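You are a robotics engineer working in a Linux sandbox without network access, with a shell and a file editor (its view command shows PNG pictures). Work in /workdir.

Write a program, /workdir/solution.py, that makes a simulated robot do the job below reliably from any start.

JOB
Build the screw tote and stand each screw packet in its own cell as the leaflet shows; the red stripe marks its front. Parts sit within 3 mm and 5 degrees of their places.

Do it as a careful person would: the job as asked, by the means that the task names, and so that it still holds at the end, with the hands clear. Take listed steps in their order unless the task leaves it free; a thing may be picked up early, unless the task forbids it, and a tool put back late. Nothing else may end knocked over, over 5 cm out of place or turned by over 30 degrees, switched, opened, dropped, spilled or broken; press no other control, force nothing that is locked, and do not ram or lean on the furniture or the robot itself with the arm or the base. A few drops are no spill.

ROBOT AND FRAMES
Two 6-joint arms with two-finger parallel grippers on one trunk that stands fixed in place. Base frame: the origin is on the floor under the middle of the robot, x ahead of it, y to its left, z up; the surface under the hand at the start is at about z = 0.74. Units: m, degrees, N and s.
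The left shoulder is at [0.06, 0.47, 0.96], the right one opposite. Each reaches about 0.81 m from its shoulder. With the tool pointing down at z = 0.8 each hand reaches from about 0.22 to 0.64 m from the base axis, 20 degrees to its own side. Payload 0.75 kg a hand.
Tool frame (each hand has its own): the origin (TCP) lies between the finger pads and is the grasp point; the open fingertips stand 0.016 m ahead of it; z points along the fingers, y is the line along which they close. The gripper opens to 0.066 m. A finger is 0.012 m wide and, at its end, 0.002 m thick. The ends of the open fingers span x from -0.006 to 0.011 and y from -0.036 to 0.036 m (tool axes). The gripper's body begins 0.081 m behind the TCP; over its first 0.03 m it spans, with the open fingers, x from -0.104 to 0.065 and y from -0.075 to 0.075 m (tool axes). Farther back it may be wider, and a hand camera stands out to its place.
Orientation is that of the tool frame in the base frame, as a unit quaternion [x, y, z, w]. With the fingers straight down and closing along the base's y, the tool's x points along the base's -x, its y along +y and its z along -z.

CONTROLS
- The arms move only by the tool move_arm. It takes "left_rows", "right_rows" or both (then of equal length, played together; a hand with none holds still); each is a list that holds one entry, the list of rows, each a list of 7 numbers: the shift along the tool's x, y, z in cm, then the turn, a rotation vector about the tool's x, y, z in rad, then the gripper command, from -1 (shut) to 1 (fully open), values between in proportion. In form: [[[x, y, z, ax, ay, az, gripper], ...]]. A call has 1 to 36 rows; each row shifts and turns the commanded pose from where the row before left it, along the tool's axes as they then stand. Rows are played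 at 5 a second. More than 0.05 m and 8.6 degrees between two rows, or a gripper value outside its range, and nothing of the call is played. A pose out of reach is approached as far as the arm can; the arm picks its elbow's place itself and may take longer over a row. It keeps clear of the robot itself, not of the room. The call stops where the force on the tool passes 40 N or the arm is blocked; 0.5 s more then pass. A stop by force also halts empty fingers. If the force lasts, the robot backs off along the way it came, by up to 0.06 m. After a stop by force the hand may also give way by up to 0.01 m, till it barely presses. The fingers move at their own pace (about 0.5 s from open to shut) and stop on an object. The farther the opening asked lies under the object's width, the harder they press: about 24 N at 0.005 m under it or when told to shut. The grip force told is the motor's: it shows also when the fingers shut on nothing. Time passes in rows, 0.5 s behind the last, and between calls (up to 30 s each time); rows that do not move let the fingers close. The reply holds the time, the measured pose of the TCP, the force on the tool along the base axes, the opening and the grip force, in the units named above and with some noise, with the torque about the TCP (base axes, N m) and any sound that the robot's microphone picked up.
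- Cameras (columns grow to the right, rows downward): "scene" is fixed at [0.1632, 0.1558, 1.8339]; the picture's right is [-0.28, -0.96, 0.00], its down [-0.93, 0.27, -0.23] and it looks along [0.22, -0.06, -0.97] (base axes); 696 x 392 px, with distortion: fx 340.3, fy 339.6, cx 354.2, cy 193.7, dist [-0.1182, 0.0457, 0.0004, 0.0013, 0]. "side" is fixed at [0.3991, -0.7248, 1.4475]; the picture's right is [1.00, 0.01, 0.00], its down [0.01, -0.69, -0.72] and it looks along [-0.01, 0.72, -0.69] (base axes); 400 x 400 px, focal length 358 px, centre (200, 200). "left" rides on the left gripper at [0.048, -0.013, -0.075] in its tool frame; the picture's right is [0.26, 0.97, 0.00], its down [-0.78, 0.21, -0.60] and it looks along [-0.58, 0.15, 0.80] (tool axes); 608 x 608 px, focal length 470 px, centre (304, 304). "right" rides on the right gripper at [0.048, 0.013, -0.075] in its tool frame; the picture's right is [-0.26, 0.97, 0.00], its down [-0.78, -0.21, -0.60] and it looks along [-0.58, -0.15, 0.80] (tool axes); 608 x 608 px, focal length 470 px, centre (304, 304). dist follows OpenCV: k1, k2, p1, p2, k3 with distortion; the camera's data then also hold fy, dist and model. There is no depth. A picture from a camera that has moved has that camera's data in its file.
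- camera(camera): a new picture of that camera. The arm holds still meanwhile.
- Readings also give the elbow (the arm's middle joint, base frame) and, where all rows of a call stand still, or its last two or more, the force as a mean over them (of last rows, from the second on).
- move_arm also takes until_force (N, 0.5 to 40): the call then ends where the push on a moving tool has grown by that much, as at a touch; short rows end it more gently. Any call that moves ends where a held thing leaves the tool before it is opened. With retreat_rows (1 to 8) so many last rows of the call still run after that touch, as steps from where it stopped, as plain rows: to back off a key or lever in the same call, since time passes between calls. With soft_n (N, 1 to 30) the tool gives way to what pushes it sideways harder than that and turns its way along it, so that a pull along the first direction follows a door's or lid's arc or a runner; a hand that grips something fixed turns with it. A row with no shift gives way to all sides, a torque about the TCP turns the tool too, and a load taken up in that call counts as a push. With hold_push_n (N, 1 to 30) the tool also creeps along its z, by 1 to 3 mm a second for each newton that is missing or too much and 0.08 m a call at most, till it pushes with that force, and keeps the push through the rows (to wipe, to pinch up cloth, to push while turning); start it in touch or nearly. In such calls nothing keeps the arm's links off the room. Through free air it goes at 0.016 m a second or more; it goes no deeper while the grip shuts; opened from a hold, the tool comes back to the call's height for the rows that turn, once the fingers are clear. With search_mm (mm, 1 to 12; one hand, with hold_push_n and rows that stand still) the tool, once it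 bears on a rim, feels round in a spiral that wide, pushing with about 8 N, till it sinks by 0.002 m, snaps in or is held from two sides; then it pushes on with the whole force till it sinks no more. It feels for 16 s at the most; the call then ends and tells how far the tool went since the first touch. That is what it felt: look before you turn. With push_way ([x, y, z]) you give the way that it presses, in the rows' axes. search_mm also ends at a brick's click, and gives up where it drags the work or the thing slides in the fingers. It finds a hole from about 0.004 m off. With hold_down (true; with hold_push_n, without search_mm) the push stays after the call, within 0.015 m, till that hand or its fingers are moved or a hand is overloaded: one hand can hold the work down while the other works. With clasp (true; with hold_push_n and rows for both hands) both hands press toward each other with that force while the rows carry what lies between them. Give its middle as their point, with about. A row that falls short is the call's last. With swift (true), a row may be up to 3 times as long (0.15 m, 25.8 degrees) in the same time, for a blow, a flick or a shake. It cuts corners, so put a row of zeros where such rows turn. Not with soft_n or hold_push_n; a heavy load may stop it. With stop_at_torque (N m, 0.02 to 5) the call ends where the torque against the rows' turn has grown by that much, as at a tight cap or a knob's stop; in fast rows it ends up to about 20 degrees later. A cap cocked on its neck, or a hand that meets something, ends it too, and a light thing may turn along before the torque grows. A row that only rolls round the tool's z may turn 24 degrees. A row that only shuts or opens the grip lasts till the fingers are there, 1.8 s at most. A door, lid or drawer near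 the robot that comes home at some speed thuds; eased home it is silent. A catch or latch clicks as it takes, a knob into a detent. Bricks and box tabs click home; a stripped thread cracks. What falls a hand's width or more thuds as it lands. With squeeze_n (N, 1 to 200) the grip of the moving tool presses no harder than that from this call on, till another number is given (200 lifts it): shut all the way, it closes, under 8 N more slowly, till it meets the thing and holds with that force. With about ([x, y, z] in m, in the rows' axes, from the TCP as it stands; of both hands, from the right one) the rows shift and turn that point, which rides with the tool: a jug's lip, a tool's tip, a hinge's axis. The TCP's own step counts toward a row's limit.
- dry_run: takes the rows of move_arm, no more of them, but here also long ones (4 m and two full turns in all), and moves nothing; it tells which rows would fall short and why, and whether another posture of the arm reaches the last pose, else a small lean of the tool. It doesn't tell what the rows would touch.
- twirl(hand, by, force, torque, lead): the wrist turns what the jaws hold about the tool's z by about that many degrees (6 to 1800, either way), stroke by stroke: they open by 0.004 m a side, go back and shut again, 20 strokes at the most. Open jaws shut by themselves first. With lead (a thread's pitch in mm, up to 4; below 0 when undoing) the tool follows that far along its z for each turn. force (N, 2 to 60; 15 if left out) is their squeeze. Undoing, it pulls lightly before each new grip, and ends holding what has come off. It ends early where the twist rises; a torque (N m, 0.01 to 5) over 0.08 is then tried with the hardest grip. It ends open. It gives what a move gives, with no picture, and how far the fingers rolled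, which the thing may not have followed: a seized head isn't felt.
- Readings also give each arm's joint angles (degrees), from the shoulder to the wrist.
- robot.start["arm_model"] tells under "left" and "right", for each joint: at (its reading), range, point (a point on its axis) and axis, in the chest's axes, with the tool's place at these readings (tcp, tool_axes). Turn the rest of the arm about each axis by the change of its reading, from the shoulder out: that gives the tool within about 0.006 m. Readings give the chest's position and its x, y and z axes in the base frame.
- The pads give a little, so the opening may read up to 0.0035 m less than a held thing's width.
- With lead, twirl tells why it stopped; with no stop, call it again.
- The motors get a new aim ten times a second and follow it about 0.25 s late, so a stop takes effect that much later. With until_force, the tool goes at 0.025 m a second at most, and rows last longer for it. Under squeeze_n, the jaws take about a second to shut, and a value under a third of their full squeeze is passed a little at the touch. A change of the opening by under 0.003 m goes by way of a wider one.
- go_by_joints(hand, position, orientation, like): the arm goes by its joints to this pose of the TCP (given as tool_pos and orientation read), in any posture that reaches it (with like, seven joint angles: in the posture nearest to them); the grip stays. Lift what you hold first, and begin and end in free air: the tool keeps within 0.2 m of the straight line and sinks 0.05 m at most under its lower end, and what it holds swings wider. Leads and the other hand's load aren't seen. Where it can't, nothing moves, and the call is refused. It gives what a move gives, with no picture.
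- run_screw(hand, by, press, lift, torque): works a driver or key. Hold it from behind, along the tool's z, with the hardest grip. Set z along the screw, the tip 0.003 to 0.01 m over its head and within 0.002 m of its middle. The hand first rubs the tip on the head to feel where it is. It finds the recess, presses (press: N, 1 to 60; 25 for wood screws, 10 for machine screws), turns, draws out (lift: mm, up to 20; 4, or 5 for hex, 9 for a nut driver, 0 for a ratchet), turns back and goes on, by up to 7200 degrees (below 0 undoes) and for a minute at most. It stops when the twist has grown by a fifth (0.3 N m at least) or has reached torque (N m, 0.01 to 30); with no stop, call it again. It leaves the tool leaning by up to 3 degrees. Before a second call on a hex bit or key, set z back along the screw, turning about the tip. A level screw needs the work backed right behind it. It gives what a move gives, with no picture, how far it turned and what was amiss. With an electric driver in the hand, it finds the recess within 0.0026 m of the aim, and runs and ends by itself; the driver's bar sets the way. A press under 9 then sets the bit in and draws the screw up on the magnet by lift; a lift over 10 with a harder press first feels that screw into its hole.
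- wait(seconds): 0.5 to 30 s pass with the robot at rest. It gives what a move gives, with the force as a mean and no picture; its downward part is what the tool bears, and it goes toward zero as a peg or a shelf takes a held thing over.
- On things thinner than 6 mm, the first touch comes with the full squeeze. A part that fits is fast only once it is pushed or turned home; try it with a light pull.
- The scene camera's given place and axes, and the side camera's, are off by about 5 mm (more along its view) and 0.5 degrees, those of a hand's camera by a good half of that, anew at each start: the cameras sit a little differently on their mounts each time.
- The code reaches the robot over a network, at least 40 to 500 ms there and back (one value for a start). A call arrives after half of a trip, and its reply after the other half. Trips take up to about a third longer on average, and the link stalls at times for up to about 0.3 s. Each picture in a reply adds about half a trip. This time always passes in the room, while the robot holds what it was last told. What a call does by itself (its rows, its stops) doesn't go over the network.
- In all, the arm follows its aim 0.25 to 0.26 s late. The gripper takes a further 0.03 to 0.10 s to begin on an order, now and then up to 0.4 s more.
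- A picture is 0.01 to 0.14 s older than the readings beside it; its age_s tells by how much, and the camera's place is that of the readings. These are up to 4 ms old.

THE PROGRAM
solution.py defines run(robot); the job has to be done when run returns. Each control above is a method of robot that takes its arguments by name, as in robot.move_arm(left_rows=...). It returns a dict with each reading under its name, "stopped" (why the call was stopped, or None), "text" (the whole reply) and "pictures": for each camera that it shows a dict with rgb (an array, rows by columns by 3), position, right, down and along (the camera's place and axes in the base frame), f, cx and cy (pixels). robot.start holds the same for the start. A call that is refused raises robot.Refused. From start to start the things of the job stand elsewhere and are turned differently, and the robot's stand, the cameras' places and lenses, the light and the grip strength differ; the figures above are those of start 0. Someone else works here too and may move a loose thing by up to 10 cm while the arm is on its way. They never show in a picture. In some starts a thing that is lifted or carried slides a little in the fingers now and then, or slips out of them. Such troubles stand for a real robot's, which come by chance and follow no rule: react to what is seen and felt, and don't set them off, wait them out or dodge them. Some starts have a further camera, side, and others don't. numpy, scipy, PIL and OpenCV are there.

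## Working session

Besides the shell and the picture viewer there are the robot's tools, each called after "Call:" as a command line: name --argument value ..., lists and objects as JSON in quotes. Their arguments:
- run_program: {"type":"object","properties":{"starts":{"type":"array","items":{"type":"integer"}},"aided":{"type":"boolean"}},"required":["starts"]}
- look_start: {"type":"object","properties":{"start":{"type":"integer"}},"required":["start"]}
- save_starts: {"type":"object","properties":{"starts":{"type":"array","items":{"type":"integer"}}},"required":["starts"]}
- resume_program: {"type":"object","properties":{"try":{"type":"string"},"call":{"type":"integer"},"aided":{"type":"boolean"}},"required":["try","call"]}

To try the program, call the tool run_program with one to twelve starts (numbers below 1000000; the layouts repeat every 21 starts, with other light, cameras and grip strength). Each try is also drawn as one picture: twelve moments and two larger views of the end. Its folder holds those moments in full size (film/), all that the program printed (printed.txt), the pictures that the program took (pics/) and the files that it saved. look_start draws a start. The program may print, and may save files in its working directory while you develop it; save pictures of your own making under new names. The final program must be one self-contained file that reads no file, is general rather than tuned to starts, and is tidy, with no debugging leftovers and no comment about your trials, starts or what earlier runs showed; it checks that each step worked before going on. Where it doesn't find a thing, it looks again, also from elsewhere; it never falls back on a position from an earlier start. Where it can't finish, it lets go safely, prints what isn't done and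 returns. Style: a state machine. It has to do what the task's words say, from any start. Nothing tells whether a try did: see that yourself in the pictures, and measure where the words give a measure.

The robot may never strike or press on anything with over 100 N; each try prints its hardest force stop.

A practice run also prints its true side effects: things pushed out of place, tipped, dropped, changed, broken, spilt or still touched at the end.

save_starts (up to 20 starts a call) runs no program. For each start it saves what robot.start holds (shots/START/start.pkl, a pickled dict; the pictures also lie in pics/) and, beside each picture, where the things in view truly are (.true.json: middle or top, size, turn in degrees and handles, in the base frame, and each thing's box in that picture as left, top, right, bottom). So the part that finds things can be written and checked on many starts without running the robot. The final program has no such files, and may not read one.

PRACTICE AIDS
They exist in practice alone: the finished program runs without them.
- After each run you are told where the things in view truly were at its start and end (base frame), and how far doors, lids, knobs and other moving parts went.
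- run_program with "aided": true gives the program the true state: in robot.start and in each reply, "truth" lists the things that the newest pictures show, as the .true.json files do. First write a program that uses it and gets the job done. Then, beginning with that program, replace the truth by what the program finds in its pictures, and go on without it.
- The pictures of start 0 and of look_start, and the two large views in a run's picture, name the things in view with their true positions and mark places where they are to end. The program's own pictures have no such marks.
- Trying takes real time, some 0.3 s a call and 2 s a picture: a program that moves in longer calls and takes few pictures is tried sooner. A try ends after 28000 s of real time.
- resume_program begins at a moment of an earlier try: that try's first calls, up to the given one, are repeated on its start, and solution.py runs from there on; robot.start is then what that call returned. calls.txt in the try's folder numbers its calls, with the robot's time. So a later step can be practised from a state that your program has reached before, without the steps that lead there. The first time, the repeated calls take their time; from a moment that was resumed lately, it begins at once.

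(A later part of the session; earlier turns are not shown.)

Call:
run_program --starts '[42,43,44,45,47,48,49,50,51,52,53,54]' --aided true

```text
start 42: the program crashed; ended at 0 s after 0 calls; force stops 0; side effects: none; picture: runs/024_start42/film.png
truly, at the start (base frame, m): tote floor middle [0.514, 0.067, 0.749], turned -91.0 degrees; grooved corner post middle [0.297, 0.346, 0.778], turned -127.0 degrees; grooved corner post middle [0.374, -0.128, 0.778], turned -45.0 degrees; grooved corner post middle [0.506, -0.138, 0.778], turned -160.0 degrees; grooved corner post middle [0.446, -0.192, 0.778], turned -165.0 degrees; long side board middle [0.378, 0.306, 0.77], turned -62.0 degrees; short end board middle [0.449, 0.343, 0.77], turned -62.0 degrees; notched divider middle [0.519, 0.381, 0.774], turned -62.0 degrees; cap rail middle [0.264, 0.212, 0.748], turned -92.0 degrees; long side board middle [0.413, 0.324, 0.77], turned -62.0 degrees; short end board middle [0.484, 0.362, 0.77], turned -62.0 degrees; notched divider middle [0.555, 0.399, 0.774], turned -62.0 degrees; cap rail middle [0.28, -0.015, 0.748], turned -99.0 degrees; handle board middle [0.59, 0.418, 0.806], turned -62.0 degrees; red screw packet middle [0.603, -0.125, 0.773], turned -74.0 degrees; yellow screw packet middle [0.409, -0.382, 0.773], turned 177.0 degrees
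truly, at the end (base frame, m): tote floor middle [0.514, 0.067, 0.749], turned -91.0 degrees; grooved corner post middle [0.297, 0.346, 0.778], turned -127.0 degrees; grooved corner post middle [0.374, -0.128, 0.778], turned -45.0 degrees; grooved corner post middle [0.506, -0.138, 0.778], turned -160.0 degrees; grooved corner post middle [0.446, -0.192, 0.778], turned -165.0 degrees; long side board middle [0.378, 0.306, 0.77], turned -62.0 degrees; short end board middle [0.449, 0.343, 0.77], turned -62.0 degrees; notched divider middle [0.519, 0.381, 0.774], turned -62.0 degrees; cap rail middle [0.264, 0.212, 0.748], turned -92.0 degrees; long side board middle [0.413, 0.324, 0.77], turned -62.0 degrees; short end board middle [0.484, 0.362, 0.77], turned -62.0 degrees; notched divider middle [0.555, 0.399, 0.774], turned -62.0 degrees; cap rail middle [0.28, -0.015, 0.748], turned -99.0 degrees; handle board middle [0.59, 0.418, 0.806], turned -62.0 degrees; red screw packet middle [0.603, -0.125, 0.773], turned -74.0 degrees; yellow screw packet middle [0.409, -0.382, 0.773], turned 177.0 degrees
Traceback (most recent call last):
  File "solution.py", line 2400, in run
    DEV.exp(job) if DEV.exp else job.run()
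                                 ~~~~~~~^^
  File "solution.py", line 2011, in run
    self.state = self.state()
                 ~~~~~~~~~~^^
  File "solution.py", line 2359, in <lambda>
    old=getattr(cls,name);new=lambda s,*a,**k:fn(old,s,*a,**k);new.__name__=name;setattr(cls,name,new)
                                              ~~^^^^^^^^^^^^^^
  File "solution.py", line 2387, in _
    log('STATE',name,s.thing and s.thing.name,f'real {_t.time()-DEV.t0:.0f} cpu {_t.process_time():.0f}');open(f's{DEV.n:04d}_{name}.snap','wb').write(freeze(s,DEV.robot))
    ~~~^^^^^^^^^^^^^^^^^^^^^^^^^^^^^^^^^^^^^^^^^^^^^^^^^^^^^^^^^^^^^^^^^^^^^^^^^^^^^^^^^^^^^^^^^^^^^^^^^^
  File "solution.py", line 2339, in log
    print(f'[{DEV.n} {DEV.t:.0f}]',*a,file=DEV.f,flush=True)
    ~~~~~^^^^^^^^^^^^^^^^^^^^^^^^^^^^^^^^^^^^^^^^^^^^^^^^^^^
TypeError: <lambda>() got an unexpected keyword argument 'file'

During handling of the above exception, another exception occurred:

Traceback (most recent call last):
  File "solution.py", line 2402, in run
    except Exception as e: log('CRASH',repr(e),[f'{f.name}:{f.line}' for f in _tb.extract_tb(e.__traceback__) if f.name not in('_','<lambda>','run')][-3:]);print('CRASH',repr(e))
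                           ~~~^^^^^^^^^^^^^^^^^^^^^^^^^^^^^^^^^^^^^^^^^^^^^^^^^^^^^^^^^^^^^^^^^^^^^^^^^^^^^^^^^^^^^^^^^^^^^^^^^^^^^^^^^^^^^^^^^^^^^^^^^^^^^
  File "solution.py", line 2339, in log
    print(f'[{DEV.n} {DEV.t:.0f}]',*a,file=DEV.f,flush=True)
    ~~~~~^^^^^^^^^^^^^^^^^^^^^^^^^^^^^^^^^^^^^^^^^^^^^^^^^^^
TypeError: <lambda>() got an unexpected keyword argument 'file'

start 43: the program crashed; ended at 0 s after 0 calls; force stops 0; side effects: none; picture: runs/024_start43/film.png
truly, at the start (base frame, m): tote floor middle [0.491, 0.053, 0.749], turned -84.0 degrees; grooved corner post middle [0.43, 0.304, 0.778], turned 85.0 degrees; grooved corner post middle [0.35, 0.122, 0.784], turned -91.0 degrees; grooved corner post middle [0.567, -0.152, 0.778], turned 63.0 degrees; grooved corner post middle [0.396, -0.174, 0.778], turned 82.0 degrees; long side board middle [0.318, 0.406, 0.77], turned -85.0 degrees; short end board middle [0.398, 0.412, 0.77], turned -85.0 degrees; notched divider middle [0.478, 0.418, 0.774], turned -85.0 degrees; cap rail middle [0.261, 0.166, 0.748], turned -92.0 degrees; long side board middle [0.358, 0.409, 0.77], turned -85.0 degrees; short end board middle [0.438, 0.415, 0.77], turned -85.0 degrees; notched divider middle [0.518, 0.421, 0.774], turned -85.0 degrees; cap rail middle [0.297, -0.08, 0.748], turned 31.0 degrees; handle board middle [0.557, 0.425, 0.806], turned -85.0 degrees; red screw packet middle [0.628, -0.131, 0.773], turned 62.0 degrees; yellow screw packet middle [0.488, -0.131, 0.773], turned -52.0 degrees
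truly, at the end (base frame, m): tote floor middle [0.491, 0.053, 0.749], turned -84.0 degrees; grooved corner post middle [0.43, 0.304, 0.778], turned 85.0 degrees; grooved corner post middle [0.35, 0.122, 0.784], turned -91.0 degrees; grooved corner post middle [0.567, -0.152, 0.778], turned 63.0 degrees; grooved corner post middle [0.396, -0.174, 0.778], turned 82.0 degrees; long side board middle [0.318, 0.406, 0.77], turned -85.0 degrees; short end board middle [0.398, 0.412, 0.77], turned -85.0 degrees; notched divider middle [0.478, 0.418, 0.774], turned -85.0 degrees; cap rail middle [0.261, 0.166, 0.748], turned -92.0 degrees; long side board middle [0.358, 0.409, 0.77], turned -85.0 degrees; short end board middle [0.438, 0.415, 0.77], turned -85.0 degrees; notched divider middle [0.518, 0.421, 0.774], turned -85.0 degrees; cap rail middle [0.297, -0.08, 0.748], turned 31.0 degrees; handle board middle [0.557, 0.425, 0.806], turned -85.0 degrees; red screw packet middle [0.628, -0.131, 0.773], turned 62.0 degrees; yellow screw packet middle [0.488, -0.131, 0.773], turned -52.0 degrees
Traceback (most recent call last):
  File "solution.py", line 2400, in run
    DEV.exp(job) if DEV.exp else job.run()
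                                 ~~~~~~~^^
  File "solution.py", line 2011, in run
    self.state = self.state()
                 ~~~~~~~~~~^^
  File "solution.py", line 2359, in <lambda>
    old=getattr(cls,name);new=lambda s,*a,**k:fn(old,s,*a,**k);new.__name__=name;setattr(cls,name,new)
                                              ~~^^^^^^^^^^^^^^
  File "solution.py", line 2387, in _
    log('STATE',name,s.thing and s.thing.name,f'real {_t.time()-DEV.t0:.0f} cpu {_t.process_time():.0f}');open(f's{DEV.n:04d}_{name}.snap','wb').write(freeze(s,DEV.robot))
    ~~~^^^^^^^^^^^^^^^^^^^^^^^^^^^^^^^^^^^^^^^^^^^^^^^^^^^^^^^^^^^^^^^^^^^^^^^^^^^^^^^^^^^^^^^^^^^^^^^^^^
  File "solution.py", line 2339, in log
    print(f'[{DEV.n} {DEV.t:.0f}]',*a,file=DEV.f,flush=True)
    ~~~~~^^^^^^^^^^^^^^^^^^^^^^^^^^^^^^^^^^^^^^^^^^^^^^^^^^^
TypeError: <lambda>() got an unexpected keyword argument 'file'

During handling of the above exception, another exception occurred:

Traceback (most recent call last):
  File "solution.py", line 2402, in run
    except Exception as e: log('CRASH',repr(e),[f'{f.name}:{f.line}' for f in _tb.extract_tb(e.__traceback__) if f.name not in('_','<lambda>','run')][-3:]);print('CRASH',repr(e))
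                           ~~~^^^^^^^^^^^^^^^^^^^^^^^^^^^^^^^^^^^^^^^^^^^^^^^^^^^^^^^^^^^^^^^^^^^^^^^^^^^^^^^^^^^^^^^^^^^^^^^^^^^^^^^^^^^^^^^^^^^^^^^^^^^^^
  File "solution.py", line 2339, in log
    print(f'[{DEV.n} {DEV.t:.0f}]',*a,file=DEV.f,flush=True)
    ~~~~~^^^^^^^^^^^^^^^^^^^^^^^^^^^^^^^^^^^^^^^^^^^^^^^^^^^
TypeError: <lambda>() got an unexpected keyword argument 'file'

start 44: the program crashed; ended at 0 s after 0 calls; force stops 0; side effects: none; picture: runs/024_start44/film.png
truly, at the start (base frame, m): tote floor middle [0.552, -0.067, 0.749], turned -90.0 degrees; grooved corner post middle [0.482, 0.119, 0.778], turned 31.0 degrees; grooved corner post middle [0.41, 0.087, 0.778], turned -75.0 degrees; grooved corner post middle [0.317, 0.006, 0.778], turned 54.0 degrees; grooved corner post middle [0.329, -0.114, 0.778], turned 34.0 degrees; long side board middle [0.373, 0.22, 0.77], turned -86.0 degrees; short end board middle [0.453, 0.226, 0.77], turned -86.0 degrees; notched divider middle [0.533, 0.232, 0.774], turned -86.0 degrees; cap rail middle [0.313, 0.125, 0.748], turned 91.0 degrees; long side board middle [0.413, 0.223, 0.77], turned -86.0 degrees; short end board middle [0.493, 0.229, 0.77], turned -86.0 degrees; notched divider middle [0.573, 0.235, 0.774], turned -86.0 degrees; cap rail middle [0.491, -0.254, 0.748], turned -7.0 degrees; handle board middle [0.613, 0.237, 0.806], turned -86.0 degrees; red screw packet middle [0.539, -0.487, 0.773], turned 47.0 degrees; yellow screw packet middle [0.38, -0.335, 0.773], turned 69.0 degrees
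truly, at the end (base frame, m): tote floor middle [0.552, -0.067, 0.749], turned -90.0 degrees; grooved corner post middle [0.482, 0.119, 0.778], turned 31.0 degrees; grooved corner post middle [0.41, 0.087, 0.778], turned -75.0 degrees; grooved corner post middle [0.317, 0.006, 0.778], turned 54.0 degrees; grooved corner post middle [0.329, -0.114, 0.778], turned 34.0 degrees; long side board middle [0.373, 0.22, 0.77], turned -86.0 degrees; short end board middle [0.453, 0.226, 0.77], turned -86.0 degrees; notched divider middle [0.533, 0.232, 0.774], turned -86.0 degrees; cap rail middle [0.313, 0.125, 0.748], turned 91.0 degrees; long side board middle [0.413, 0.223, 0.77], turned -86.0 degrees; short end board middle [0.493, 0.229, 0.77], turned -86.0 degrees; notched divider middle [0.573, 0.235, 0.774], turned -86.0 degrees; cap rail middle [0.491, -0.254, 0.748], turned -7.0 degrees; handle board middle [0.613, 0.237, 0.806], turned -86.0 degrees; red screw packet middle [0.539, -0.487, 0.773], turned 47.0 degrees; yellow screw packet middle [0.38, -0.335, 0.773], turned 69.0 degrees
Traceback (most recent call last):
  File "solution.py", line 2400, in run
    DEV.exp(job) if DEV.exp else job.run()
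                                 ~~~~~~~^^
  File "solution.py", line 2011, in run
    self.state = self.state()
                 ~~~~~~~~~~^^
  File "solution.py", line 2359, in <lambda>
    old=getattr(cls,name);new=lambda s,*a,**k:fn(old,s,*a,**k);new.__name__=name;setattr(cls,name,new)
                                              ~~^^^^^^^^^^^^^^
  File "solution.py", line 2387, in _
    log('STATE',name,s.thing and s.thing.name,f'real {_t.time()-DEV.t0:.0f} cpu {_t.process_time():.0f}');open(f's{DEV.n:04d}_{name}.snap','wb').write(freeze(s,DEV.robot))
    ~~~^^^^^^^^^^^^^^^^^^^^^^^^^^^^^^^^^^^^^^^^^^^^^^^^^^^^^^^^^^^^^^^^^^^^^^^^^^^^^^^^^^^^^^^^^^^^^^^^^^
  File "solution.py", line 2339, in log
    print(f'[{DEV.n} {DEV.t:.0f}]',*a,file=DEV.f,flush=True)
    ~~~~~^^^^^^^^^^^^^^^^^^^^^^^^^^^^^^^^^^^^^^^^^^^^^^^^^^^
TypeError: <lambda>() got an unexpected keyword argument 'file'

During handling of the above exception, another exception occurred:

Traceback (most recent call last):
  File "solution.py", line 2402, in run
    except Exception as e: log('CRASH',repr(e),[f'{f.name}:{f.line}' for f in _tb.extract_tb(e.__traceback__) if f.name not in('_','<lambda>','run')][-3:]);print('CRASH',repr(e))
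                           ~~~^^^^^^^^^^^^^^^^^^^^^^^^^^^^^^^^^^^^^^^^^^^^^^^^^^^^^^^^^^^^^^^^^^^^^^^^^^^^^^^^^^^^^^^^^^^^^^^^^^^^^^^^^^^^^^^^^^^^^^^^^^^^^
  File "solution.py", line 2339, in log
    print(f'[{DEV.n} {DEV.t:.0f}]',*a,file=DEV.f,flush=True)
    ~~~~~^^^^^^^^^^^^^^^^^^^^^^^^^^^^^^^^^^^^^^^^^^^^^^^^^^^
TypeError: <lambda>() got an unexpected keyword argument 'file'

start 45: the program crashed; ended at 0 s after 0 calls; force stops 0; side effects: none; picture: runs/024_start45/film.png
truly, at the start (base frame, m): tote floor middle [0.593, 0.099, 0.749], turned -90.0 degrees; grooved corner post middle [0.713, 0.279, 0.778], turned -13.0 degrees; grooved corner post middle [0.368, 0.326, 0.778], turned 57.0 degrees; grooved corner post middle [0.542, 0.285, 0.778], turned -36.0 degrees; grooved corner post middle [0.454, 0.26, 0.778], turned 174.0 degrees; long side board middle [0.42, 0.408, 0.77], turned -96.0 degrees; short end board middle [0.5, 0.399, 0.77], turned -96.0 degrees; notched divider middle [0.579, 0.391, 0.774], turned -96.0 degrees; cap rail middle [0.363, 0.187, 0.748], turned -70.0 degrees; long side board middle [0.46, 0.404, 0.77], turned -96.0 degrees; short end board middle [0.539, 0.395, 0.77], turned -96.0 degrees; notched divider middle [0.619, 0.386, 0.774], turned -96.0 degrees; cap rail middle [0.399, -0.042, 0.748], turned -88.0 degrees; handle board middle [0.659, 0.382, 0.806], turned -96.0 degrees; red screw packet middle [0.414, -0.186, 0.773], turned 173.0 degrees; yellow screw packet middle [0.502, -0.168, 0.773], turned 12.0 degrees
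truly, at the end (base frame, m): tote floor middle [0.593, 0.099, 0.749], turned -90.0 degrees; grooved corner post middle [0.713, 0.279, 0.778], turned -13.0 degrees; grooved corner post middle [0.368, 0.326, 0.778], turned 57.0 degrees; grooved corner post middle [0.542, 0.285, 0.778], turned -36.0 degrees; grooved corner post middle [0.454, 0.26, 0.778], turned 174.0 degrees; long side board middle [0.42, 0.408, 0.77], turned -96.0 degrees; short end board middle [0.5, 0.399, 0.77], turned -96.0 degrees; notched divider middle [0.579, 0.391, 0.774], turned -96.0 degrees; cap rail middle [0.363, 0.187, 0.748], turned -70.0 degrees; long side board middle [0.46, 0.404, 0.77], turned -96.0 degrees; short end board middle [0.539, 0.395, 0.77], turned -96.0 degrees; notched divider middle [0.619, 0.386, 0.774], turned -96.0 degrees; cap rail middle [0.399, -0.042, 0.748], turned -88.0 degrees; handle board middle [0.659, 0.382, 0.806], turned -96.0 degrees; red screw packet middle [0.414, -0.186, 0.773], turned 173.0 degrees; yellow screw packet middle [0.502, -0.168, 0.773], turned 12.0 degrees
Traceback (most recent call last):
  File "solution.py", line 2400, in run
    DEV.exp(job) if DEV.exp else job.run()
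                                 ~~~~~~~^^
  File "solution.py", line 2011, in run
    self.state = self.state()
                 ~~~~~~~~~~^^
  File "solution.py", line 2359, in <lambda>
    old=getattr(cls,name);new=lambda s,*a,**k:fn(old,s,*a,**k);new.__name__=name;setattr(cls,name,new)
                                              ~~^^^^^^^^^^^^^^
  File "solution.py", line 2387, in _
    log('STATE',name,s.thing and s.thing.name,f'real {_t.time()-DEV.t0:.0f} cpu {_t.process_time():.0f}');open(f's{DEV.n:04d}_{name}.snap','wb').write(freeze(s,DEV.robot))
    ~~~^^^^^^^^^^^^^^^^^^^^^^^^^^^^^^^^^^^^^^^^^^^^^^^^^^^^^^^^^^^^^^^^^^^^^^^^^^^^^^^^^^^^^^^^^^^^^^^^^^
  File "solution.py", line 2339, in log
    print(f'[{DEV.n} {DEV.t:.0f}]',*a,file=DEV.f,flush=True)
    ~~~~~^^^^^^^^^^^^^^^^^^^^^^^^^^^^^^^^^^^^^^^^^^^^^^^^^^^
TypeError: <lambda>() got an unexpected keyword argument 'file'

During handling of the above exception, another exception occurred:

Traceback (most recent call last):
  File "solution.py", line 2402, in run
    except Exception as e: log('CRASH',repr(e),[f'{f.name}:{f.line}' for f in _tb.extract_tb(e.__traceback__) if f.name not in('_','<lambda>','run')][-3:]);print('CRASH',repr(e))
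                           ~~~^^^^^^^^^^^^^^^^^^^^^^^^^^^^^^^^^^^^^^^^^^^^^^^^^^^^^^^^^^^^^^^^^^^^^^^^^^^^^^^^^^^^^^^^^^^^^^^^^^^^^^^^^^^^^^^^^^^^^^^^^^^^^
  File "solution.py", line 2339, in log
    print(f'[{DEV.n} {DEV.t:.0f}]',*a,file=DEV.f,flush=True)
    ~~~~~^^^^^^^^^^^^^^^^^^^^^^^^^^^^^^^^^^^^^^^^^^^^^^^^^^^
TypeError: <lambda>() got an unexpected keyword argument 'file'

start 47: the program crashed; ended at 0 s after 0 calls; force stops 0; side effects: none; picture: runs/024_start47/film.png
truly, at the start (base frame, m): tote floor middle [0.471, 0.026, 0.749], turned -90.0 degrees; grooved corner post middle [0.397, -0.169, 0.778], turned 76.0 degrees; grooved corner post middle [0.598, 0.01, 0.778], turned 170.0 degrees; grooved corner post middle [0.517, -0.16, 0.778], turned -31.0 degrees; grooved corner post middle [0.371, -0.295, 0.778], turned 5.0 degrees; long side board middle [0.375, 0.277, 0.77], turned -69.0 degrees; short end board middle [0.449, 0.306, 0.77], turned -69.0 degrees; notched divider middle [0.524, 0.334, 0.774], turned -69.0 degrees; cap rail middle [0.284, 0.176, 0.748], turned -77.0 degrees; long side board middle [0.412, 0.291, 0.77], turned -69.0 degrees; short end board middle [0.487, 0.32, 0.77], turned -69.0 degrees; notched divider middle [0.561, 0.349, 0.774], turned -69.0 degrees; cap rail middle [0.278, -0.092, 0.748], turned -75.0 degrees; handle board middle [0.599, 0.363, 0.806], turned -69.0 degrees; red screw packet middle [0.414, -0.233, 0.773], turned 111.0 degrees; yellow screw packet middle [0.316, -0.398, 0.773], turned -144.0 degrees
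truly, at the end (base frame, m): tote floor middle [0.471, 0.026, 0.749], turned -90.0 degrees; grooved corner post middle [0.397, -0.169, 0.778], turned 76.0 degrees; grooved corner post middle [0.598, 0.01, 0.778], turned 170.0 degrees; grooved corner post middle [0.517, -0.16, 0.778], turned -31.0 degrees; grooved corner post middle [0.371, -0.295, 0.778], turned 5.0 degrees; long side board middle [0.375, 0.277, 0.77], turned -69.0 degrees; short end board middle [0.449, 0.306, 0.77], turned -69.0 degrees; notched divider middle [0.524, 0.334, 0.774], turned -69.0 degrees; cap rail middle [0.284, 0.176, 0.748], turned -77.0 degrees; long side board middle [0.412, 0.291, 0.77], turned -69.0 degrees; short end board middle [0.487, 0.32, 0.77], turned -69.0 degrees; notched divider middle [0.561, 0.349, 0.774], turned -69.0 degrees; cap rail middle [0.278, -0.092, 0.748], turned -75.0 degrees; handle board middle [0.599, 0.363, 0.806], turned -69.0 degrees; red screw packet middle [0.414, -0.233, 0.773], turned 111.0 degrees; yellow screw packet middle [0.316, -0.398, 0.773], turned -144.0 degrees
Traceback (most recent call last):
  File "solution.py", line 2400, in run
    DEV.exp(job) if DEV.exp else job.run()
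                                 ~~~~~~~^^
  File "solution.py", line 2011, in run
    self.state = self.state()
                 ~~~~~~~~~~^^
  File "solution.py", line 2359, in <lambda>
    old=getattr(cls,name);new=lambda s,*a,**k:fn(old,s,*a,**k);new.__name__=name;setattr(cls,name,new)
                                              ~~^^^^^^^^^^^^^^
  File "solution.py", line 2387, in _
    log('STATE',name,s.thing and s.thing.name,f'real {_t.time()-DEV.t0:.0f} cpu {_t.process_time():.0f}');open(f's{DEV.n:04d}_{name}.snap','wb').write(freeze(s,DEV.robot))
    ~~~^^^^^^^^^^^^^^^^^^^^^^^^^^^^^^^^^^^^^^^^^^^^^^^^^^^^^^^^^^^^^^^^^^^^^^^^^^^^^^^^^^^^^^^^^^^^^^^^^^
  File "solution.py", line 2339, in log
    print(f'[{DEV.n} {DEV.t:.0f}]',*a,file=DEV.f,flush=True)
    ~~~~~^^^^^^^^^^^^^^^^^^^^^^^^^^^^^^^^^^^^^^^^^^^^^^^^^^^
TypeError: <lambda>() got an unexpected keyword argument 'file'

During handling of the above exception, another exception occurred:

Traceback (most recent call last):
  File "solution.py", line 2402, in run
    except Exception as e: log('CRASH',repr(e),[f'{f.name}:{f.line}' for f in _tb.extract_tb(e.__traceback__) if f.name not in('_','<lambda>','run')][-3:]);print('CRASH',repr(e))
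                           ~~~^^^^^^^^^^^^^^^^^^^^^^^^^^^^^^^^^^^^^^^^^^^^^^^^^^^^^^^^^^^^^^^^^^^^^^^^^^^^^^^^^^^^^^^^^^^^^^^^^^^^^^^^^^^^^^^^^^^^^^^^^^^^^
  File "solution.py", line 2339, in log
    print(f'[{DEV.n} {DEV.t:.0f}]',*a,file=DEV.f,flush=True)
    ~~~~~^^^^^^^^^^^^^^^^^^^^^^^^^^^^^^^^^^^^^^^^^^^^^^^^^^^
TypeError: <lambda>() got an unexpected keyword argument 'file'

start 48: the program crashed; ended at 0 s after 0 calls; force stops 0; side effects: none; picture: runs/024_start48/film.png
truly, at the start (base frame, m): tote floor middle [0.533, 0.023, 0.749], turned -96.0 degrees; grooved corner post middle [0.489, 0.465, 0.778], turned 68.0 degrees; grooved corner post middle [0.527, -0.238, 0.778], turned 162.0 degrees; grooved corner post middle [0.51, 0.216, 0.778], turned 160.0 degrees; grooved corner post middle [0.378, -0.371, 0.778], turned -31.0 degrees; long side board middle [0.327, 0.323, 0.77], turned -91.0 degrees; short end board middle [0.406, 0.321, 0.77], turned -91.0 degrees; notched divider middle [0.486, 0.319, 0.774], turned -91.0 degrees; cap rail middle [0.273, 0.169, 0.748], turned 87.0 degrees; long side board middle [0.367, 0.322, 0.77], turned -91.0 degrees; short end board middle [0.446, 0.32, 0.77], turned -91.0 degrees; notched divider middle [0.526, 0.318, 0.774], turned -91.0 degrees; cap rail middle [0.274, -0.052, 0.748], turned -96.0 degrees; handle board middle [0.566, 0.317, 0.806], turned -91.0 degrees; red screw packet middle [0.361, -0.224, 0.773], turned 65.0 degrees; yellow screw packet middle [0.363, -0.308, 0.773], turned -175.0 degrees
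truly, at the end (base frame, m): tote floor middle [0.533, 0.023, 0.749], turned -96.0 degrees; grooved corner post middle [0.489, 0.465, 0.778], turned 68.0 degrees; grooved corner post middle [0.527, -0.238, 0.778], turned 162.0 degrees; grooved corner post middle [0.51, 0.216, 0.778], turned 160.0 degrees; grooved corner post middle [0.378, -0.371, 0.778], turned -31.0 degrees; long side board middle [0.327, 0.323, 0.77], turned -91.0 degrees; short end board middle [0.406, 0.321, 0.77], turned -91.0 degrees; notched divider middle [0.486, 0.319, 0.774], turned -91.0 degrees; cap rail middle [0.273, 0.169, 0.748], turned 87.0 degrees; long side board middle [0.367, 0.322, 0.77], turned -91.0 degrees; short end board middle [0.446, 0.32, 0.77], turned -91.0 degrees; notched divider middle [0.526, 0.318, 0.774], turned -91.0 degrees; cap rail middle [0.274, -0.052, 0.748], turned -96.0 degrees; handle board middle [0.566, 0.317, 0.806], turned -91.0 degrees; red screw packet middle [0.361, -0.224, 0.773], turned 65.0 degrees; yellow screw packet middle [0.363, -0.308, 0.773], turned -175.0 degrees
Traceback (most recent call last):
  File "solution.py", line 2400, in run
    DEV.exp(job) if DEV.exp else job.run()
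                                 ~~~~~~~^^
  File "solution.py", line 2011, in run
    self.state = self.state()
                 ~~~~~~~~~~^^
  File "solution.py", line 2359, in <lambda>
    old=getattr(cls,name);new=lambda s,*a,**k:fn(old,s,*a,**k);new.__name__=name;setattr(cls,name,new)
                                              ~~^^^^^^^^^^^^^^
  File "solution.py", line 2387, in _
    log('STATE',name,s.thing and s.thing.name,f'real {_t.time()-DEV.t0:.0f} cpu {_t.process_time():.0f}');open(f's{DEV.n:04d}_{name}.snap','wb').write(freeze(s,DEV.robot))
    ~~~^^^^^^^^^^^^^^^^^^^^^^^^^^^^^^^^^^^^^^^^^^^^^^^^^^^^^^^^^^^^^^^^^^^^^^^^^^^^^^^^^^^^^^^^^^^^^^^^^^
  File "solution.py", line 2339, in log
    print(f'[{DEV.n} {DEV.t:.0f}]',*a,file=DEV.f,flush=True)
    ~~~~~^^^^^^^^^^^^^^^^^^^^^^^^^^^^^^^^^^^^^^^^^^^^^^^^^^^
TypeError: <lambda>() got an unexpected keyword argument 'file'

During handling of the above exception, another exception occurred:

Traceback (most recent call last):
  File "solution.py", line 2402, in run
    except Exception as e: log('CRASH',repr(e),[f'{f.name}:{f.line}' for f in _tb.extract_tb(e.__traceback__) if f.name not in('_','<lambda>','run')][-3:]);print('CRASH',repr(e))
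                           ~~~^^^^^^^^^^^^^^^^^^^^^^^^^^^^^^^^^^^^^^^^^^^^^^^^^^^^^^^^^^^^^^^^^^^^^^^^^^^^^^^^^^^^^^^^^^^^^^^^^^^^^^^^^^^^^^^^^^^^^^^^^^^^^
  File "solution.py", line 2339, in log
    print(f'[{DEV.n} {DEV.t:.0f}]',*a,file=DEV.f,flush=True)
    ~~~~~^^^^^^^^^^^^^^^^^^^^^^^^^^^^^^^^^^^^^^^^^^^^^^^^^^^
TypeError: <lambda>() got an unexpected keyword argument 'file'

start 49: the program crashed; ended at 0 s after 0 calls; force stops 0; side effects: none; picture: runs/024_start49/film.png
truly, at the start (base frame, m): tote floor middle [0.497, -0.048, 0.749], turned -85.0 degrees; grooved corner post middle [0.338, 0.119, 0.778], turned 69.0 degrees; grooved corner post middle [0.275, -0.214, 0.778], turned -169.0 degrees; grooved corner post middle [0.614, -0.248, 0.778], turned -134.0 degrees; grooved corner post middle [0.698, -0.246, 0.778], turned 49.0 degrees; long side board middle [0.361, 0.258, 0.77], turned -95.0 degrees; short end board middle [0.441, 0.251, 0.77], turned -95.0 degrees; notched divider middle [0.52, 0.244, 0.774], turned -95.0 degrees; cap rail middle [0.285, 0.154, 0.748], turned 93.0 degrees; long side board middle [0.401, 0.255, 0.77], turned -95.0 degrees; short end board middle [0.48, 0.248, 0.77], turned -95.0 degrees; notched divider middle [0.56, 0.24, 0.774], turned -95.0 degrees; cap rail middle [0.282, -0.095, 0.748], turned -99.0 degrees; handle board middle [0.6, 0.237, 0.806], turned -95.0 degrees; red screw packet middle [0.526, -0.359, 0.773], turned -122.0 degrees; yellow screw packet middle [0.354, -0.484, 0.773], turned -178.0 degrees
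truly, at the end (base frame, m): tote floor middle [0.497, -0.048, 0.749], turned -85.0 degrees; grooved corner post middle [0.338, 0.119, 0.778], turned 69.0 degrees; grooved corner post middle [0.275, -0.214, 0.778], turned -169.0 degrees; grooved corner post middle [0.614, -0.248, 0.778], turned -134.0 degrees; grooved corner post middle [0.698, -0.246, 0.778], turned 49.0 degrees; long side board middle [0.361, 0.258, 0.77], turned -95.0 degrees; short end board middle [0.441, 0.251, 0.77], turned -95.0 degrees; notched divider middle [0.52, 0.244, 0.774], turned -95.0 degrees; cap rail middle [0.285, 0.154, 0.748], turned 93.0 degrees; long side board middle [0.401, 0.255, 0.77], turned -95.0 degrees; short end board middle [0.48, 0.248, 0.77], turned -95.0 degrees; notched divider middle [0.56, 0.24, 0.774], turned -95.0 degrees; cap rail middle [0.282, -0.095, 0.748], turned -99.0 degrees; handle board middle [0.6, 0.237, 0.806], turned -95.0 degrees; red screw packet middle [0.526, -0.359, 0.773], turned -122.0 degrees; yellow screw packet middle [0.354, -0.484, 0.773], turned -178.0 degrees
Traceback (most recent call last):
  File "solution.py", line 2400, in run
    DEV.exp(job) if DEV.exp else job.run()
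                                 ~~~~~~~^^
  File "solution.py", line 2011, in run
    self.state = self.state()
                 ~~~~~~~~~~^^
  File "solution.py", line 2359, in <lambda>
    old=getattr(cls,name);new=lambda s,*a,**k:fn(old,s,*a,**k);new.__name__=name;setattr(cls,name,new)
                                              ~~^^^^^^^^^^^^^^
  File "solution.py", line 2387, in _
    log('STATE',name,s.thing and s.thing.name,f'real {_t.time()-DEV.t0:.0f} cpu {_t.process_time():.0f}');open(f's{DEV.n:04d}_{name}.snap','wb').write(freeze(s,DEV.robot))
    ~~~^^^^^^^^^^^^^^^^^^^^^^^^^^^^^^^^^^^^^^^^^^^^^^^^^^^^^^^^^^^^^^^^^^^^^^^^^^^^^^^^^^^^^^^^^^^^^^^^^^
  File "solution.py", line 2339, in log
    print(f'[{DEV.n} {DEV.t:.0f}]',*a,file=DEV.f,flush=True)
    ~~~~~^^^^^^^^^^^^^^^^^^^^^^^^^^^^^^^^^^^^^^^^^^^^^^^^^^^
TypeError: <lambda>() got an unexpected keyword argument 'file'

During handling of the above exception, another exception occurred:

Traceback (most recent call last):
  File "solution.py", line 2402, in run
    except Exception as e: log('CRASH',repr(e),[f'{f.name}:{f.line}' for f in _tb.extract_tb(e.__traceback__) if f.name not in('_','<lambda>','run')][-3:]);print('CRASH',repr(e))
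                           ~~~^^^^^^^^^^^^^^^^^^^^^^^^^^^^^^^^^^^^^^^^^^^^^^^^^^^^^^^^^^^^^^^^^^^^^^^^^^^^^^^^^^^^^^^^^^^^^^^^^^^^^^^^^^^^^^^^^^^^^^^^^^^^^
  File "solution.py", line 2339, in log
    print(f'[{DEV.n} {DEV.t:.0f}]',*a,file=DEV.f,flush=True)
    ~~~~~^^^^^^^^^^^^^^^^^^^^^^^^^^^^^^^^^^^^^^^^^^^^^^^^^^^
TypeError: <lambda>() got an unexpected keyword argument 'file'

start 50: the program crashed; ended at 0 s after 0 calls; force stops 0; side effects: none; picture: runs/024_start50/film.png
truly, at the start (base frame, m): tote floor middle [0.549, 0.006, 0.749], turned -91.0 degrees; grooved corner post middle [0.519, 0.185, 0.778], turned 45.0 degrees; grooved corner post middle [0.387, 0.137, 0.778], turned 86.0 degrees; grooved corner post middle [0.338, -0.265, 0.778], turned 62.0 degrees; grooved corner post middle [0.462, -0.268, 0.778], turned 44.0 degrees; long side board middle [0.367, 0.346, 0.77], turned -105.0 degrees; short end board middle [0.444, 0.326, 0.77], turned -105.0 degrees; notched divider middle [0.522, 0.306, 0.774], turned -105.0 degrees; cap rail middle [0.311, 0.105, 0.748], turned -90.0 degrees; long side board middle [0.406, 0.336, 0.77], turned -105.0 degrees; short end board middle [0.483, 0.316, 0.77], turned -105.0 degrees; notched divider middle [0.56, 0.296, 0.774], turned -105.0 degrees; cap rail middle [0.34, -0.083, 0.748], turned -97.0 degrees; handle board middle [0.599, 0.286, 0.806], turned -105.0 degrees; red screw packet middle [0.565, -0.302, 0.773], turned 7.0 degrees; yellow screw packet middle [0.407, -0.351, 0.773], turned 86.0 degrees
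truly, at the end (base frame, m): tote floor middle [0.549, 0.006, 0.749], turned -91.0 degrees; grooved corner post middle [0.519, 0.185, 0.778], turned 45.0 degrees; grooved corner post middle [0.387, 0.137, 0.778], turned 86.0 degrees; grooved corner post middle [0.338, -0.265, 0.778], turned 62.0 degrees; grooved corner post middle [0.462, -0.268, 0.778], turned 44.0 degrees; long side board middle [0.367, 0.346, 0.77], turned -105.0 degrees; short end board middle [0.444, 0.326, 0.77], turned -105.0 degrees; notched divider middle [0.522, 0.306, 0.774], turned -105.0 degrees; cap rail middle [0.311, 0.105, 0.748], turned -90.0 degrees; long side board middle [0.406, 0.336, 0.77], turned -105.0 degrees; short end board middle [0.483, 0.316, 0.77], turned -105.0 degrees; notched divider middle [0.56, 0.296, 0.774], turned -105.0 degrees; cap rail middle [0.34, -0.083, 0.748], turned -97.0 degrees; handle board middle [0.599, 0.286, 0.806], turned -105.0 degrees; red screw packet middle [0.565, -0.302, 0.773], turned 7.0 degrees; yellow screw packet middle [0.407, -0.351, 0.773], turned 86.0 degrees
Traceback (most recent call last):
  File "solution.py", line 2400, in run
    DEV.exp(job) if DEV.exp else job.run()
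                                 ~~~~~~~^^
  File "solution.py", line 2011, in run
    self.state = self.state()
                 ~~~~~~~~~~^^
  File "solution.py", line 2359, in <lambda>
    old=getattr(cls,name);new=lambda s,*a,**k:fn(old,s,*a,**k);new.__name__=name;setattr(cls,name,new)
                                              ~~^^^^^^^^^^^^^^
  File "solution.py", line 2387, in _
    log('STATE',name,s.thing and s.thing.name,f'real {_t.time()-DEV.t0:.0f} cpu {_t.process_time():.0f}');open(f's{DEV.n:04d}_{name}.snap','wb').write(freeze(s,DEV.robot))
    ~~~^^^^^^^^^^^^^^^^^^^^^^^^^^^^^^^^^^^^^^^^^^^^^^^^^^^^^^^^^^^^^^^^^^^^^^^^^^^^^^^^^^^^^^^^^^^^^^^^^^
  File "solution.py", line 2339, in log
    print(f'[{DEV.n} {DEV.t:.0f}]',*a,file=DEV.f,flush=True)
    ~~~~~^^^^^^^^^^^^^^^^^^^^^^^^^^^^^^^^^^^^^^^^^^^^^^^^^^^
TypeError: <lambda>() got an unexpected keyword argument 'file'

During handling of the above exception, another exception occurred:

Traceback (most recent call last):
  File "solution.py", line 2402, in run
    except Exception as e: log('CRASH',repr(e),[f'{f.name}:{f.line}' for f in _tb.extract_tb(e.__traceback__) if f.name not in('_','<lambda>','run')][-3:]);print('CRASH',repr(e))
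                           ~~~^^^^^^^^^^^^^^^^^^^^^^^^^^^^^^^^^^^^^^^^^^^^^^^^^^^^^^^^^^^^^^^^^^^^^^^^^^^^^^^^^^^^^^^^^^^^^^^^^^^^^^^^^^^^^^^^^^^^^^^^^^^^^
  File "solution.py", line 2339, in log
    print(f'[{DEV.n} {DEV.t:.0f}]',*a,file=DEV.f,flush=True)
    ~~~~~^^^^^^^^^^^^^^^^^^^^^^^^^^^^^^^^^^^^^^^^^^^^^^^^^^^
TypeError: <lambda>() got an unexpected keyword argument 'file'

start 51: the program crashed; ended at 0 s after 0 calls; force stops 0; side effects: none; picture: runs/024_start51/film.png
truly, at the start (base frame, m): tote floor middle [0.549, 0.023, 0.749], turned -88.0 degrees; grooved corner post middle [0.498, 0.232, 0.778], turned 147.0 degrees; grooved corner post middle [0.354, 0.144, 0.778], turned 145.0 degrees; grooved corner post middle [0.675, -0.165, 0.778], turned -136.0 degrees; grooved corner post middle [0.394, 0.225, 0.778], turned -11.0 degrees; long side board middle [0.369, 0.356, 0.77], turned -90.0 degrees; short end board middle [0.449, 0.356, 0.77], turned -90.0 degrees; notched divider middle [0.529, 0.356, 0.774], turned -90.0 degrees; cap rail middle [0.307, 0.128, 0.748], turned 93.0 degrees; long side board middle [0.409, 0.356, 0.77], turned -90.0 degrees; short end board middle [0.489, 0.356, 0.77], turned -90.0 degrees; notched divider middle [0.569, 0.356, 0.774], turned -90.0 degrees; cap rail middle [0.375, -0.188, 0.748], turned 2.0 degrees; handle board middle [0.609, 0.356, 0.806], turned -90.0 degrees; red screw packet middle [0.485, -0.274, 0.773], turned 81.0 degrees; yellow screw packet middle [0.568, -0.194, 0.773], turned 125.0 degrees
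truly, at the end (base frame, m): tote floor middle [0.549, 0.023, 0.749], turned -88.0 degrees; grooved corner post middle [0.498, 0.232, 0.778], turned 147.0 degrees; grooved corner post middle [0.354, 0.144, 0.778], turned 145.0 degrees; grooved corner post middle [0.675, -0.165, 0.778], turned -136.0 degrees; grooved corner post middle [0.394, 0.225, 0.778], turned -11.0 degrees; long side board middle [0.369, 0.356, 0.77], turned -90.0 degrees; short end board middle [0.449, 0.356, 0.77], turned -90.0 degrees; notched divider middle [0.529, 0.356, 0.774], turned -90.0 degrees; cap rail middle [0.307, 0.128, 0.748], turned 93.0 degrees; long side board middle [0.409, 0.356, 0.77], turned -90.0 degrees; short end board middle [0.489, 0.356, 0.77], turned -90.0 degrees; notched divider middle [0.569, 0.356, 0.774], turned -90.0 degrees; cap rail middle [0.375, -0.188, 0.748], turned 2.0 degrees; handle board middle [0.609, 0.356, 0.806], turned -90.0 degrees; red screw packet middle [0.485, -0.274, 0.773], turned 81.0 degrees; yellow screw packet middle [0.568, -0.194, 0.773], turned 125.0 degrees
Traceback (most recent call last):
  File "solution.py", line 2400, in run
    DEV.exp(job) if DEV.exp else job.run()
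                                 ~~~~~~~^^
  File "solution.py", line 2011, in run
    self.state = self.state()
                 ~~~~~~~~~~^^
  File "solution.py", line 2359, in <lambda>
    old=getattr(cls,name);new=lambda s,*a,**k:fn(old,s,*a,**k);new.__name__=name;setattr(cls,name,new)
                                              ~~^^^^^^^^^^^^^^
  File "solution.py", line 2387, in _
    log('STATE',name,s.thing and s.thing.name,f'real {_t.time()-DEV.t0:.0f} cpu {_t.process_time():.0f}');open(f's{DEV.n:04d}_{name}.snap','wb').write(freeze(s,DEV.robot))
    ~~~^^^^^^^^^^^^^^^^^^^^^^^^^^^^^^^^^^^^^^^^^^^^^^^^^^^^^^^^^^^^^^^^^^^^^^^^^^^^^^^^^^^^^^^^^^^^^^^^^^
  File "solution.py", line 2339, in log
    print(f'[{DEV.n} {DEV.t:.0f}]',*a,file=DEV.f,flush=True)
    ~~~~~^^^^^^^^^^^^^^^^^^^^^^^^^^^^^^^^^^^^^^^^^^^^^^^^^^^
TypeError: <lambda>() got an unexpected keyword argument 'file'

During handling of the above exception, another exception occurred:

Traceback (most recent call last):
  File "solution.py", line 2402, in run
    except Exception as e: log('CRASH',repr(e),[f'{f.name}:{f.line}' for f in _tb.extract_tb(e.__traceback__) if f.name not in('_','<lambda>','run')][-3:]);print('CRASH',repr(e))
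                           ~~~^^^^^^^^^^^^^^^^^^^^^^^^^^^^^^^^^^^^^^^^^^^^^^^^^^^^^^^^^^^^^^^^^^^^^^^^^^^^^^^^^^^^^^^^^^^^^^^^^^^^^^^^^^^^^^^^^^^^^^^^^^^^^
  File "solution.py", line 2339, in log
    print(f'[{DEV.n} {DEV.t:.0f}]',*a,file=DEV.f,flush=True)
    ~~~~~^^^^^^^^^^^^^^^^^^^^^^^^^^^^^^^^^^^^^^^^^^^^^^^^^^^
TypeError: <lambda>() got an unexpected keyword argument 'file'

start 52: the program crashed; ended at 0 s after 0 calls; force stops 0; side effects: none; picture: runs/024_start52/film.png
truly, at the start (base frame, m): tote floor middle [0.578, 0.113, 0.749], turned -101.0 degrees; grooved corner post middle [0.384, -0.053, 0.778], turned -92.0 degrees; grooved corner post middle [0.392, 0.26, 0.778], turned -41.0 degrees; grooved corner post middle [0.344, -0.245, 0.778], turned 163.0 degrees; grooved corner post middle [0.398, 0.027, 0.784], turned -89.0 degrees; long side board middle [0.401, 0.446, 0.77], turned -97.0 degrees; short end board middle [0.48, 0.437, 0.77], turned -97.0 degrees; notched divider middle [0.56, 0.427, 0.774], turned -97.0 degrees; cap rail middle [0.318, 0.18, 0.748], turned 110.0 degrees; long side board middle [0.44, 0.441, 0.77], turned -97.0 degrees; short end board middle [0.52, 0.432, 0.77], turned -97.0 degrees; notched divider middle [0.599, 0.423, 0.774], turned -97.0 degrees; cap rail middle [0.327, -0.026, 0.748], turned -106.0 degrees; handle board middle [0.639, 0.418, 0.806], turned -97.0 degrees; red screw packet middle [0.441, -0.25, 0.773], turned -14.0 degrees; yellow screw packet middle [0.615, -0.264, 0.773], turned 159.0 degrees
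truly, at the end (base frame, m): tote floor middle [0.578, 0.113, 0.749], turned -101.0 degrees; grooved corner post middle [0.384, -0.053, 0.778], turned -92.0 degrees; grooved corner post middle [0.392, 0.26, 0.778], turned -41.0 degrees; grooved corner post middle [0.344, -0.245, 0.778], turned 163.0 degrees; grooved corner post middle [0.398, 0.027, 0.784], turned -89.0 degrees; long side board middle [0.401, 0.446, 0.77], turned -97.0 degrees; short end board middle [0.48, 0.437, 0.77], turned -97.0 degrees; notched divider middle [0.56, 0.427, 0.774], turned -97.0 degrees; cap rail middle [0.318, 0.18, 0.748], turned 110.0 degrees; long side board middle [0.44, 0.441, 0.77], turned -97.0 degrees; short end board middle [0.52, 0.432, 0.77], turned -97.0 degrees; notched divider middle [0.599, 0.423, 0.774], turned -97.0 degrees; cap rail middle [0.327, -0.026, 0.748], turned -106.0 degrees; handle board middle [0.639, 0.418, 0.806], turned -97.0 degrees; red screw packet middle [0.441, -0.25, 0.773], turned -14.0 degrees; yellow screw packet middle [0.615, -0.264, 0.773], turned 159.0 degrees
Traceback (most recent call last):
  File "solution.py", line 2400, in run
    DEV.exp(job) if DEV.exp else job.run()
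                                 ~~~~~~~^^
  File "solution.py", line 2011, in run
    self.state = self.state()
                 ~~~~~~~~~~^^
  File "solution.py", line 2359, in <lambda>
    old=getattr(cls,name);new=lambda s,*a,**k:fn(old,s,*a,**k);new.__name__=name;setattr(cls,name,new)
                                              ~~^^^^^^^^^^^^^^
  File "solution.py", line 2387, in _
    log('STATE',name,s.thing and s.thing.name,f'real {_t.time()-DEV.t0:.0f} cpu {_t.process_time():.0f}');open(f's{DEV.n:04d}_{name}.snap','wb').write(freeze(s,DEV.robot))
    ~~~^^^^^^^^^^^^^^^^^^^^^^^^^^^^^^^^^^^^^^^^^^^^^^^^^^^^^^^^^^^^^^^^^^^^^^^^^^^^^^^^^^^^^^^^^^^^^^^^^^
  File "solution.py", line 2339, in log
    print(f'[{DEV.n} {DEV.t:.0f}]',*a,file=DEV.f,flush=True)
    ~~~~~^^^^^^^^^^^^^^^^^^^^^^^^^^^^^^^^^^^^^^^^^^^^^^^^^^^
TypeError: <lambda>() got an unexpected keyword argument 'file'

During handling of the above exception, another exception occurred:

Traceback (most recent call last):
  File "solution.py", line 2402, in run
    except Exception as e: log('CRASH',repr(e),[f'{f.name}:{f.line}' for f in _tb.extract_tb(e.__traceback__) if f.name not in('_','<lambda>','run')][-3:]);print('CRASH',repr(e))
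                           ~~~^^^^^^^^^^^^^^^^^^^^^^^^^^^^^^^^^^^^^^^^^^^^^^^^^^^^^^^^^^^^^^^^^^^^^^^^^^^^^^^^^^^^^^^^^^^^^^^^^^^^^^^^^^^^^^^^^^^^^^^^^^^^^
  File "solution.py", line 2339, in log
    print(f'[{DEV.n} {DEV.t:.0f}]',*a,file=DEV.f,flush=True)
    ~~~~~^^^^^^^^^^^^^^^^^^^^^^^^^^^^^^^^^^^^^^^^^^^^^^^^^^^
TypeError: <lambda>() got an unexpected keyword argument 'file'

start 53: the program crashed; ended at 0 s after 0 calls; force stops 0; side effects: none; picture: runs/024_start53/film.png
truly, at the start (base frame, m): tote floor middle [0.471, 0.242, 0.749], turned -89.0 degrees; grooved corner post middle [0.462, 0.055, 0.778], turned 127.0 degrees; grooved corner post middle [0.28, 0.221, 0.778], turned 36.0 degrees; grooved corner post middle [0.348, 0.201, 0.784], turned -89.0 degrees; grooved corner post middle [0.602, 0.132, 0.778], turned 169.0 degrees; long side board middle [0.34, 0.506, 0.77], turned -74.0 degrees; short end board middle [0.417, 0.527, 0.77], turned -74.0 degrees; notched divider middle [0.494, 0.549, 0.774], turned -74.0 degrees; cap rail middle [0.259, 0.329, 0.748], turned -87.0 degrees; long side board middle [0.378, 0.517, 0.77], turned -74.0 degrees; short end board middle [0.455, 0.538, 0.77], turned -74.0 degrees; notched divider middle [0.532, 0.56, 0.774], turned -74.0 degrees; cap rail middle [0.353, 0.039, 0.748], turned 164.0 degrees; handle board middle [0.571, 0.571, 0.806], turned -74.0 degrees; red screw packet middle [0.457, -0.045, 0.773], turned 6.0 degrees; yellow screw packet middle [0.555, -0.006, 0.773], turned 5.0 degrees
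truly, at the end (base frame, m): tote floor middle [0.471, 0.242, 0.749], turned -89.0 degrees; grooved corner post middle [0.462, 0.055, 0.778], turned 127.0 degrees; grooved corner post middle [0.28, 0.221, 0.778], turned 36.0 degrees; grooved corner post middle [0.348, 0.201, 0.784], turned -89.0 degrees; grooved corner post middle [0.602, 0.132, 0.778], turned 169.0 degrees; long side board middle [0.34, 0.506, 0.77], turned -74.0 degrees; short end board middle [0.417, 0.527, 0.77], turned -74.0 degrees; notched divider middle [0.494, 0.549, 0.774], turned -74.0 degrees; cap rail middle [0.259, 0.329, 0.748], turned -87.0 degrees; long side board middle [0.378, 0.517, 0.77], turned -74.0 degrees; short end board middle [0.455, 0.538, 0.77], turned -74.0 degrees; notched divider middle [0.532, 0.56, 0.774], turned -74.0 degrees; cap rail middle [0.353, 0.039, 0.748], turned 164.0 degrees; handle board middle [0.571, 0.571, 0.806], turned -74.0 degrees; red screw packet middle [0.457, -0.045, 0.773], turned 6.0 degrees; yellow screw packet middle [0.555, -0.006, 0.773], turned 5.0 degrees
Traceback (most recent call last):
  File "solution.py", line 2400, in run
    DEV.exp(job) if DEV.exp else job.run()
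                                 ~~~~~~~^^
  File "solution.py", line 2011, in run
    self.state = self.state()
                 ~~~~~~~~~~^^
  File "solution.py", line 2359, in <lambda>
    old=getattr(cls,name);new=lambda s,*a,**k:fn(old,s,*a,**k);new.__name__=name;setattr(cls,name,new)
                                              ~~^^^^^^^^^^^^^^
  File "solution.py", line 2387, in _
    log('STATE',name,s.thing and s.thing.name,f'real {_t.time()-DEV.t0:.0f} cpu {_t.process_time():.0f}');open(f's{DEV.n:04d}_{name}.snap','wb').write(freeze(s,DEV.robot))
    ~~~^^^^^^^^^^^^^^^^^^^^^^^^^^^^^^^^^^^^^^^^^^^^^^^^^^^^^^^^^^^^^^^^^^^^^^^^^^^^^^^^^^^^^^^^^^^^^^^^^^
  File "solution.py", line 2339, in log
    print(f'[{DEV.n} {DEV.t:.0f}]',*a,file=DEV.f,flush=True)
    ~~~~~^^^^^^^^^^^^^^^^^^^^^^^^^^^^^^^^^^^^^^^^^^^^^^^^^^^
TypeError: <lambda>() got an unexpected keyword argument 'file'

During handling of the above exception, another exception occurred:

Traceback (most recent call last):
  File "solution.py", line 2402, in run
    except Exception as e: log('CRASH',repr(e),[f'{f.name}:{f.line}' for f in _tb.extract_tb(e.__traceback__) if f.name not in('_','<lambda>','run')][-3:]);print('CRASH',repr(e))
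                           ~~~^^^^^^^^^^^^^^^^^^^^^^^^^^^^^^^^^^^^^^^^^^^^^^^^^^^^^^^^^^^^^^^^^^^^^^^^^^^^^^^^^^^^^^^^^^^^^^^^^^^^^^^^^^^^^^^^^^^^^^^^^^^^^
  File "solution.py", line 2339, in log
    print(f'[{DEV.n} {DEV.t:.0f}]',*a,file=DEV.f,flush=True)
    ~~~~~^^^^^^^^^^^^^^^^^^^^^^^^^^^^^^^^^^^^^^^^^^^^^^^^^^^
TypeError: <lambda>() got an unexpected keyword argument 'file'

start 54: the program crashed; ended at 0 s after 0 calls; force stops 0; side effects: none; picture: runs/024_start54/film.png
truly, at the start (base frame, m): tote floor middle [0.44, 0.013, 0.749], turned -92.0 degrees; grooved corner post middle [0.37, 0.188, 0.778], turned 155.0 degrees; grooved corner post middle [0.315, -0.155, 0.778], turned 54.0 degrees; grooved corner post middle [0.561, -0.06, 0.778], turned -36.0 degrees; grooved corner post middle [0.478, -0.268, 0.778], turned 11.0 degrees; long side board middle [0.316, 0.32, 0.77], turned -87.0 degrees; short end board middle [0.396, 0.323, 0.77], turned -87.0 degrees; notched divider middle [0.476, 0.327, 0.774], turned -87.0 degrees; cap rail middle [0.238, 0.223, 0.748], turned -93.0 degrees; long side board middle [0.356, 0.322, 0.77], turned -87.0 degrees; short end board middle [0.436, 0.325, 0.77], turned -87.0 degrees; notched divider middle [0.516, 0.329, 0.774], turned -87.0 degrees; cap rail middle [0.217, -0.145, 0.748], turned -89.0 degrees; handle board middle [0.556, 0.331, 0.806], turned -87.0 degrees; red screw packet middle [0.307, -0.448, 0.773], turned -154.0 degrees; yellow screw packet middle [0.414, -0.401, 0.773], turned -83.0 degrees
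truly, at the end (base frame, m): tote floor middle [0.44, 0.013, 0.749], turned -92.0 degrees; grooved corner post middle [0.37, 0.188, 0.778], turned 155.0 degrees; grooved corner post middle [0.315, -0.155, 0.778], turned 54.0 degrees; grooved corner post middle [0.561, -0.06, 0.778], turned -36.0 degrees; grooved corner post middle [0.478, -0.268, 0.778], turned 11.0 degrees; long side board middle [0.316, 0.32, 0.77], turned -87.0 degrees; short end board middle [0.396, 0.323, 0.77], turned -87.0 degrees; notched divider middle [0.476, 0.327, 0.774], turned -87.0 degrees; cap rail middle [0.238, 0.223, 0.748], turned -93.0 degrees; long side board middle [0.356, 0.322, 0.77], turned -87.0 degrees; short end board middle [0.436, 0.325, 0.77], turned -87.0 degrees; notched divider middle [0.516, 0.329, 0.774], turned -87.0 degrees; cap rail middle [0.217, -0.145, 0.748], turned -89.0 degrees; handle board middle [0.556, 0.331, 0.806], turned -87.0 degrees; red screw packet middle [0.307, -0.448, 0.773], turned -154.0 degrees; yellow screw packet middle [0.414, -0.401, 0.773], turned -83.0 degrees
Traceback (most recent call last):
  File "solution.py", line 2400, in run
    DEV.exp(job) if DEV.exp else job.run()
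                                 ~~~~~~~^^
  File "solution.py", line 2011, in run
    self.state = self.state()
                 ~~~~~~~~~~^^
  File "solution.py", line 2359, in <lambda>
    old=getattr(cls,name);new=lambda s,*a,**k:fn(old,s,*a,**k);new.__name__=name;setattr(cls,name,new)
                                              ~~^^^^^^^^^^^^^^
  File "solution.py", line 2387, in _
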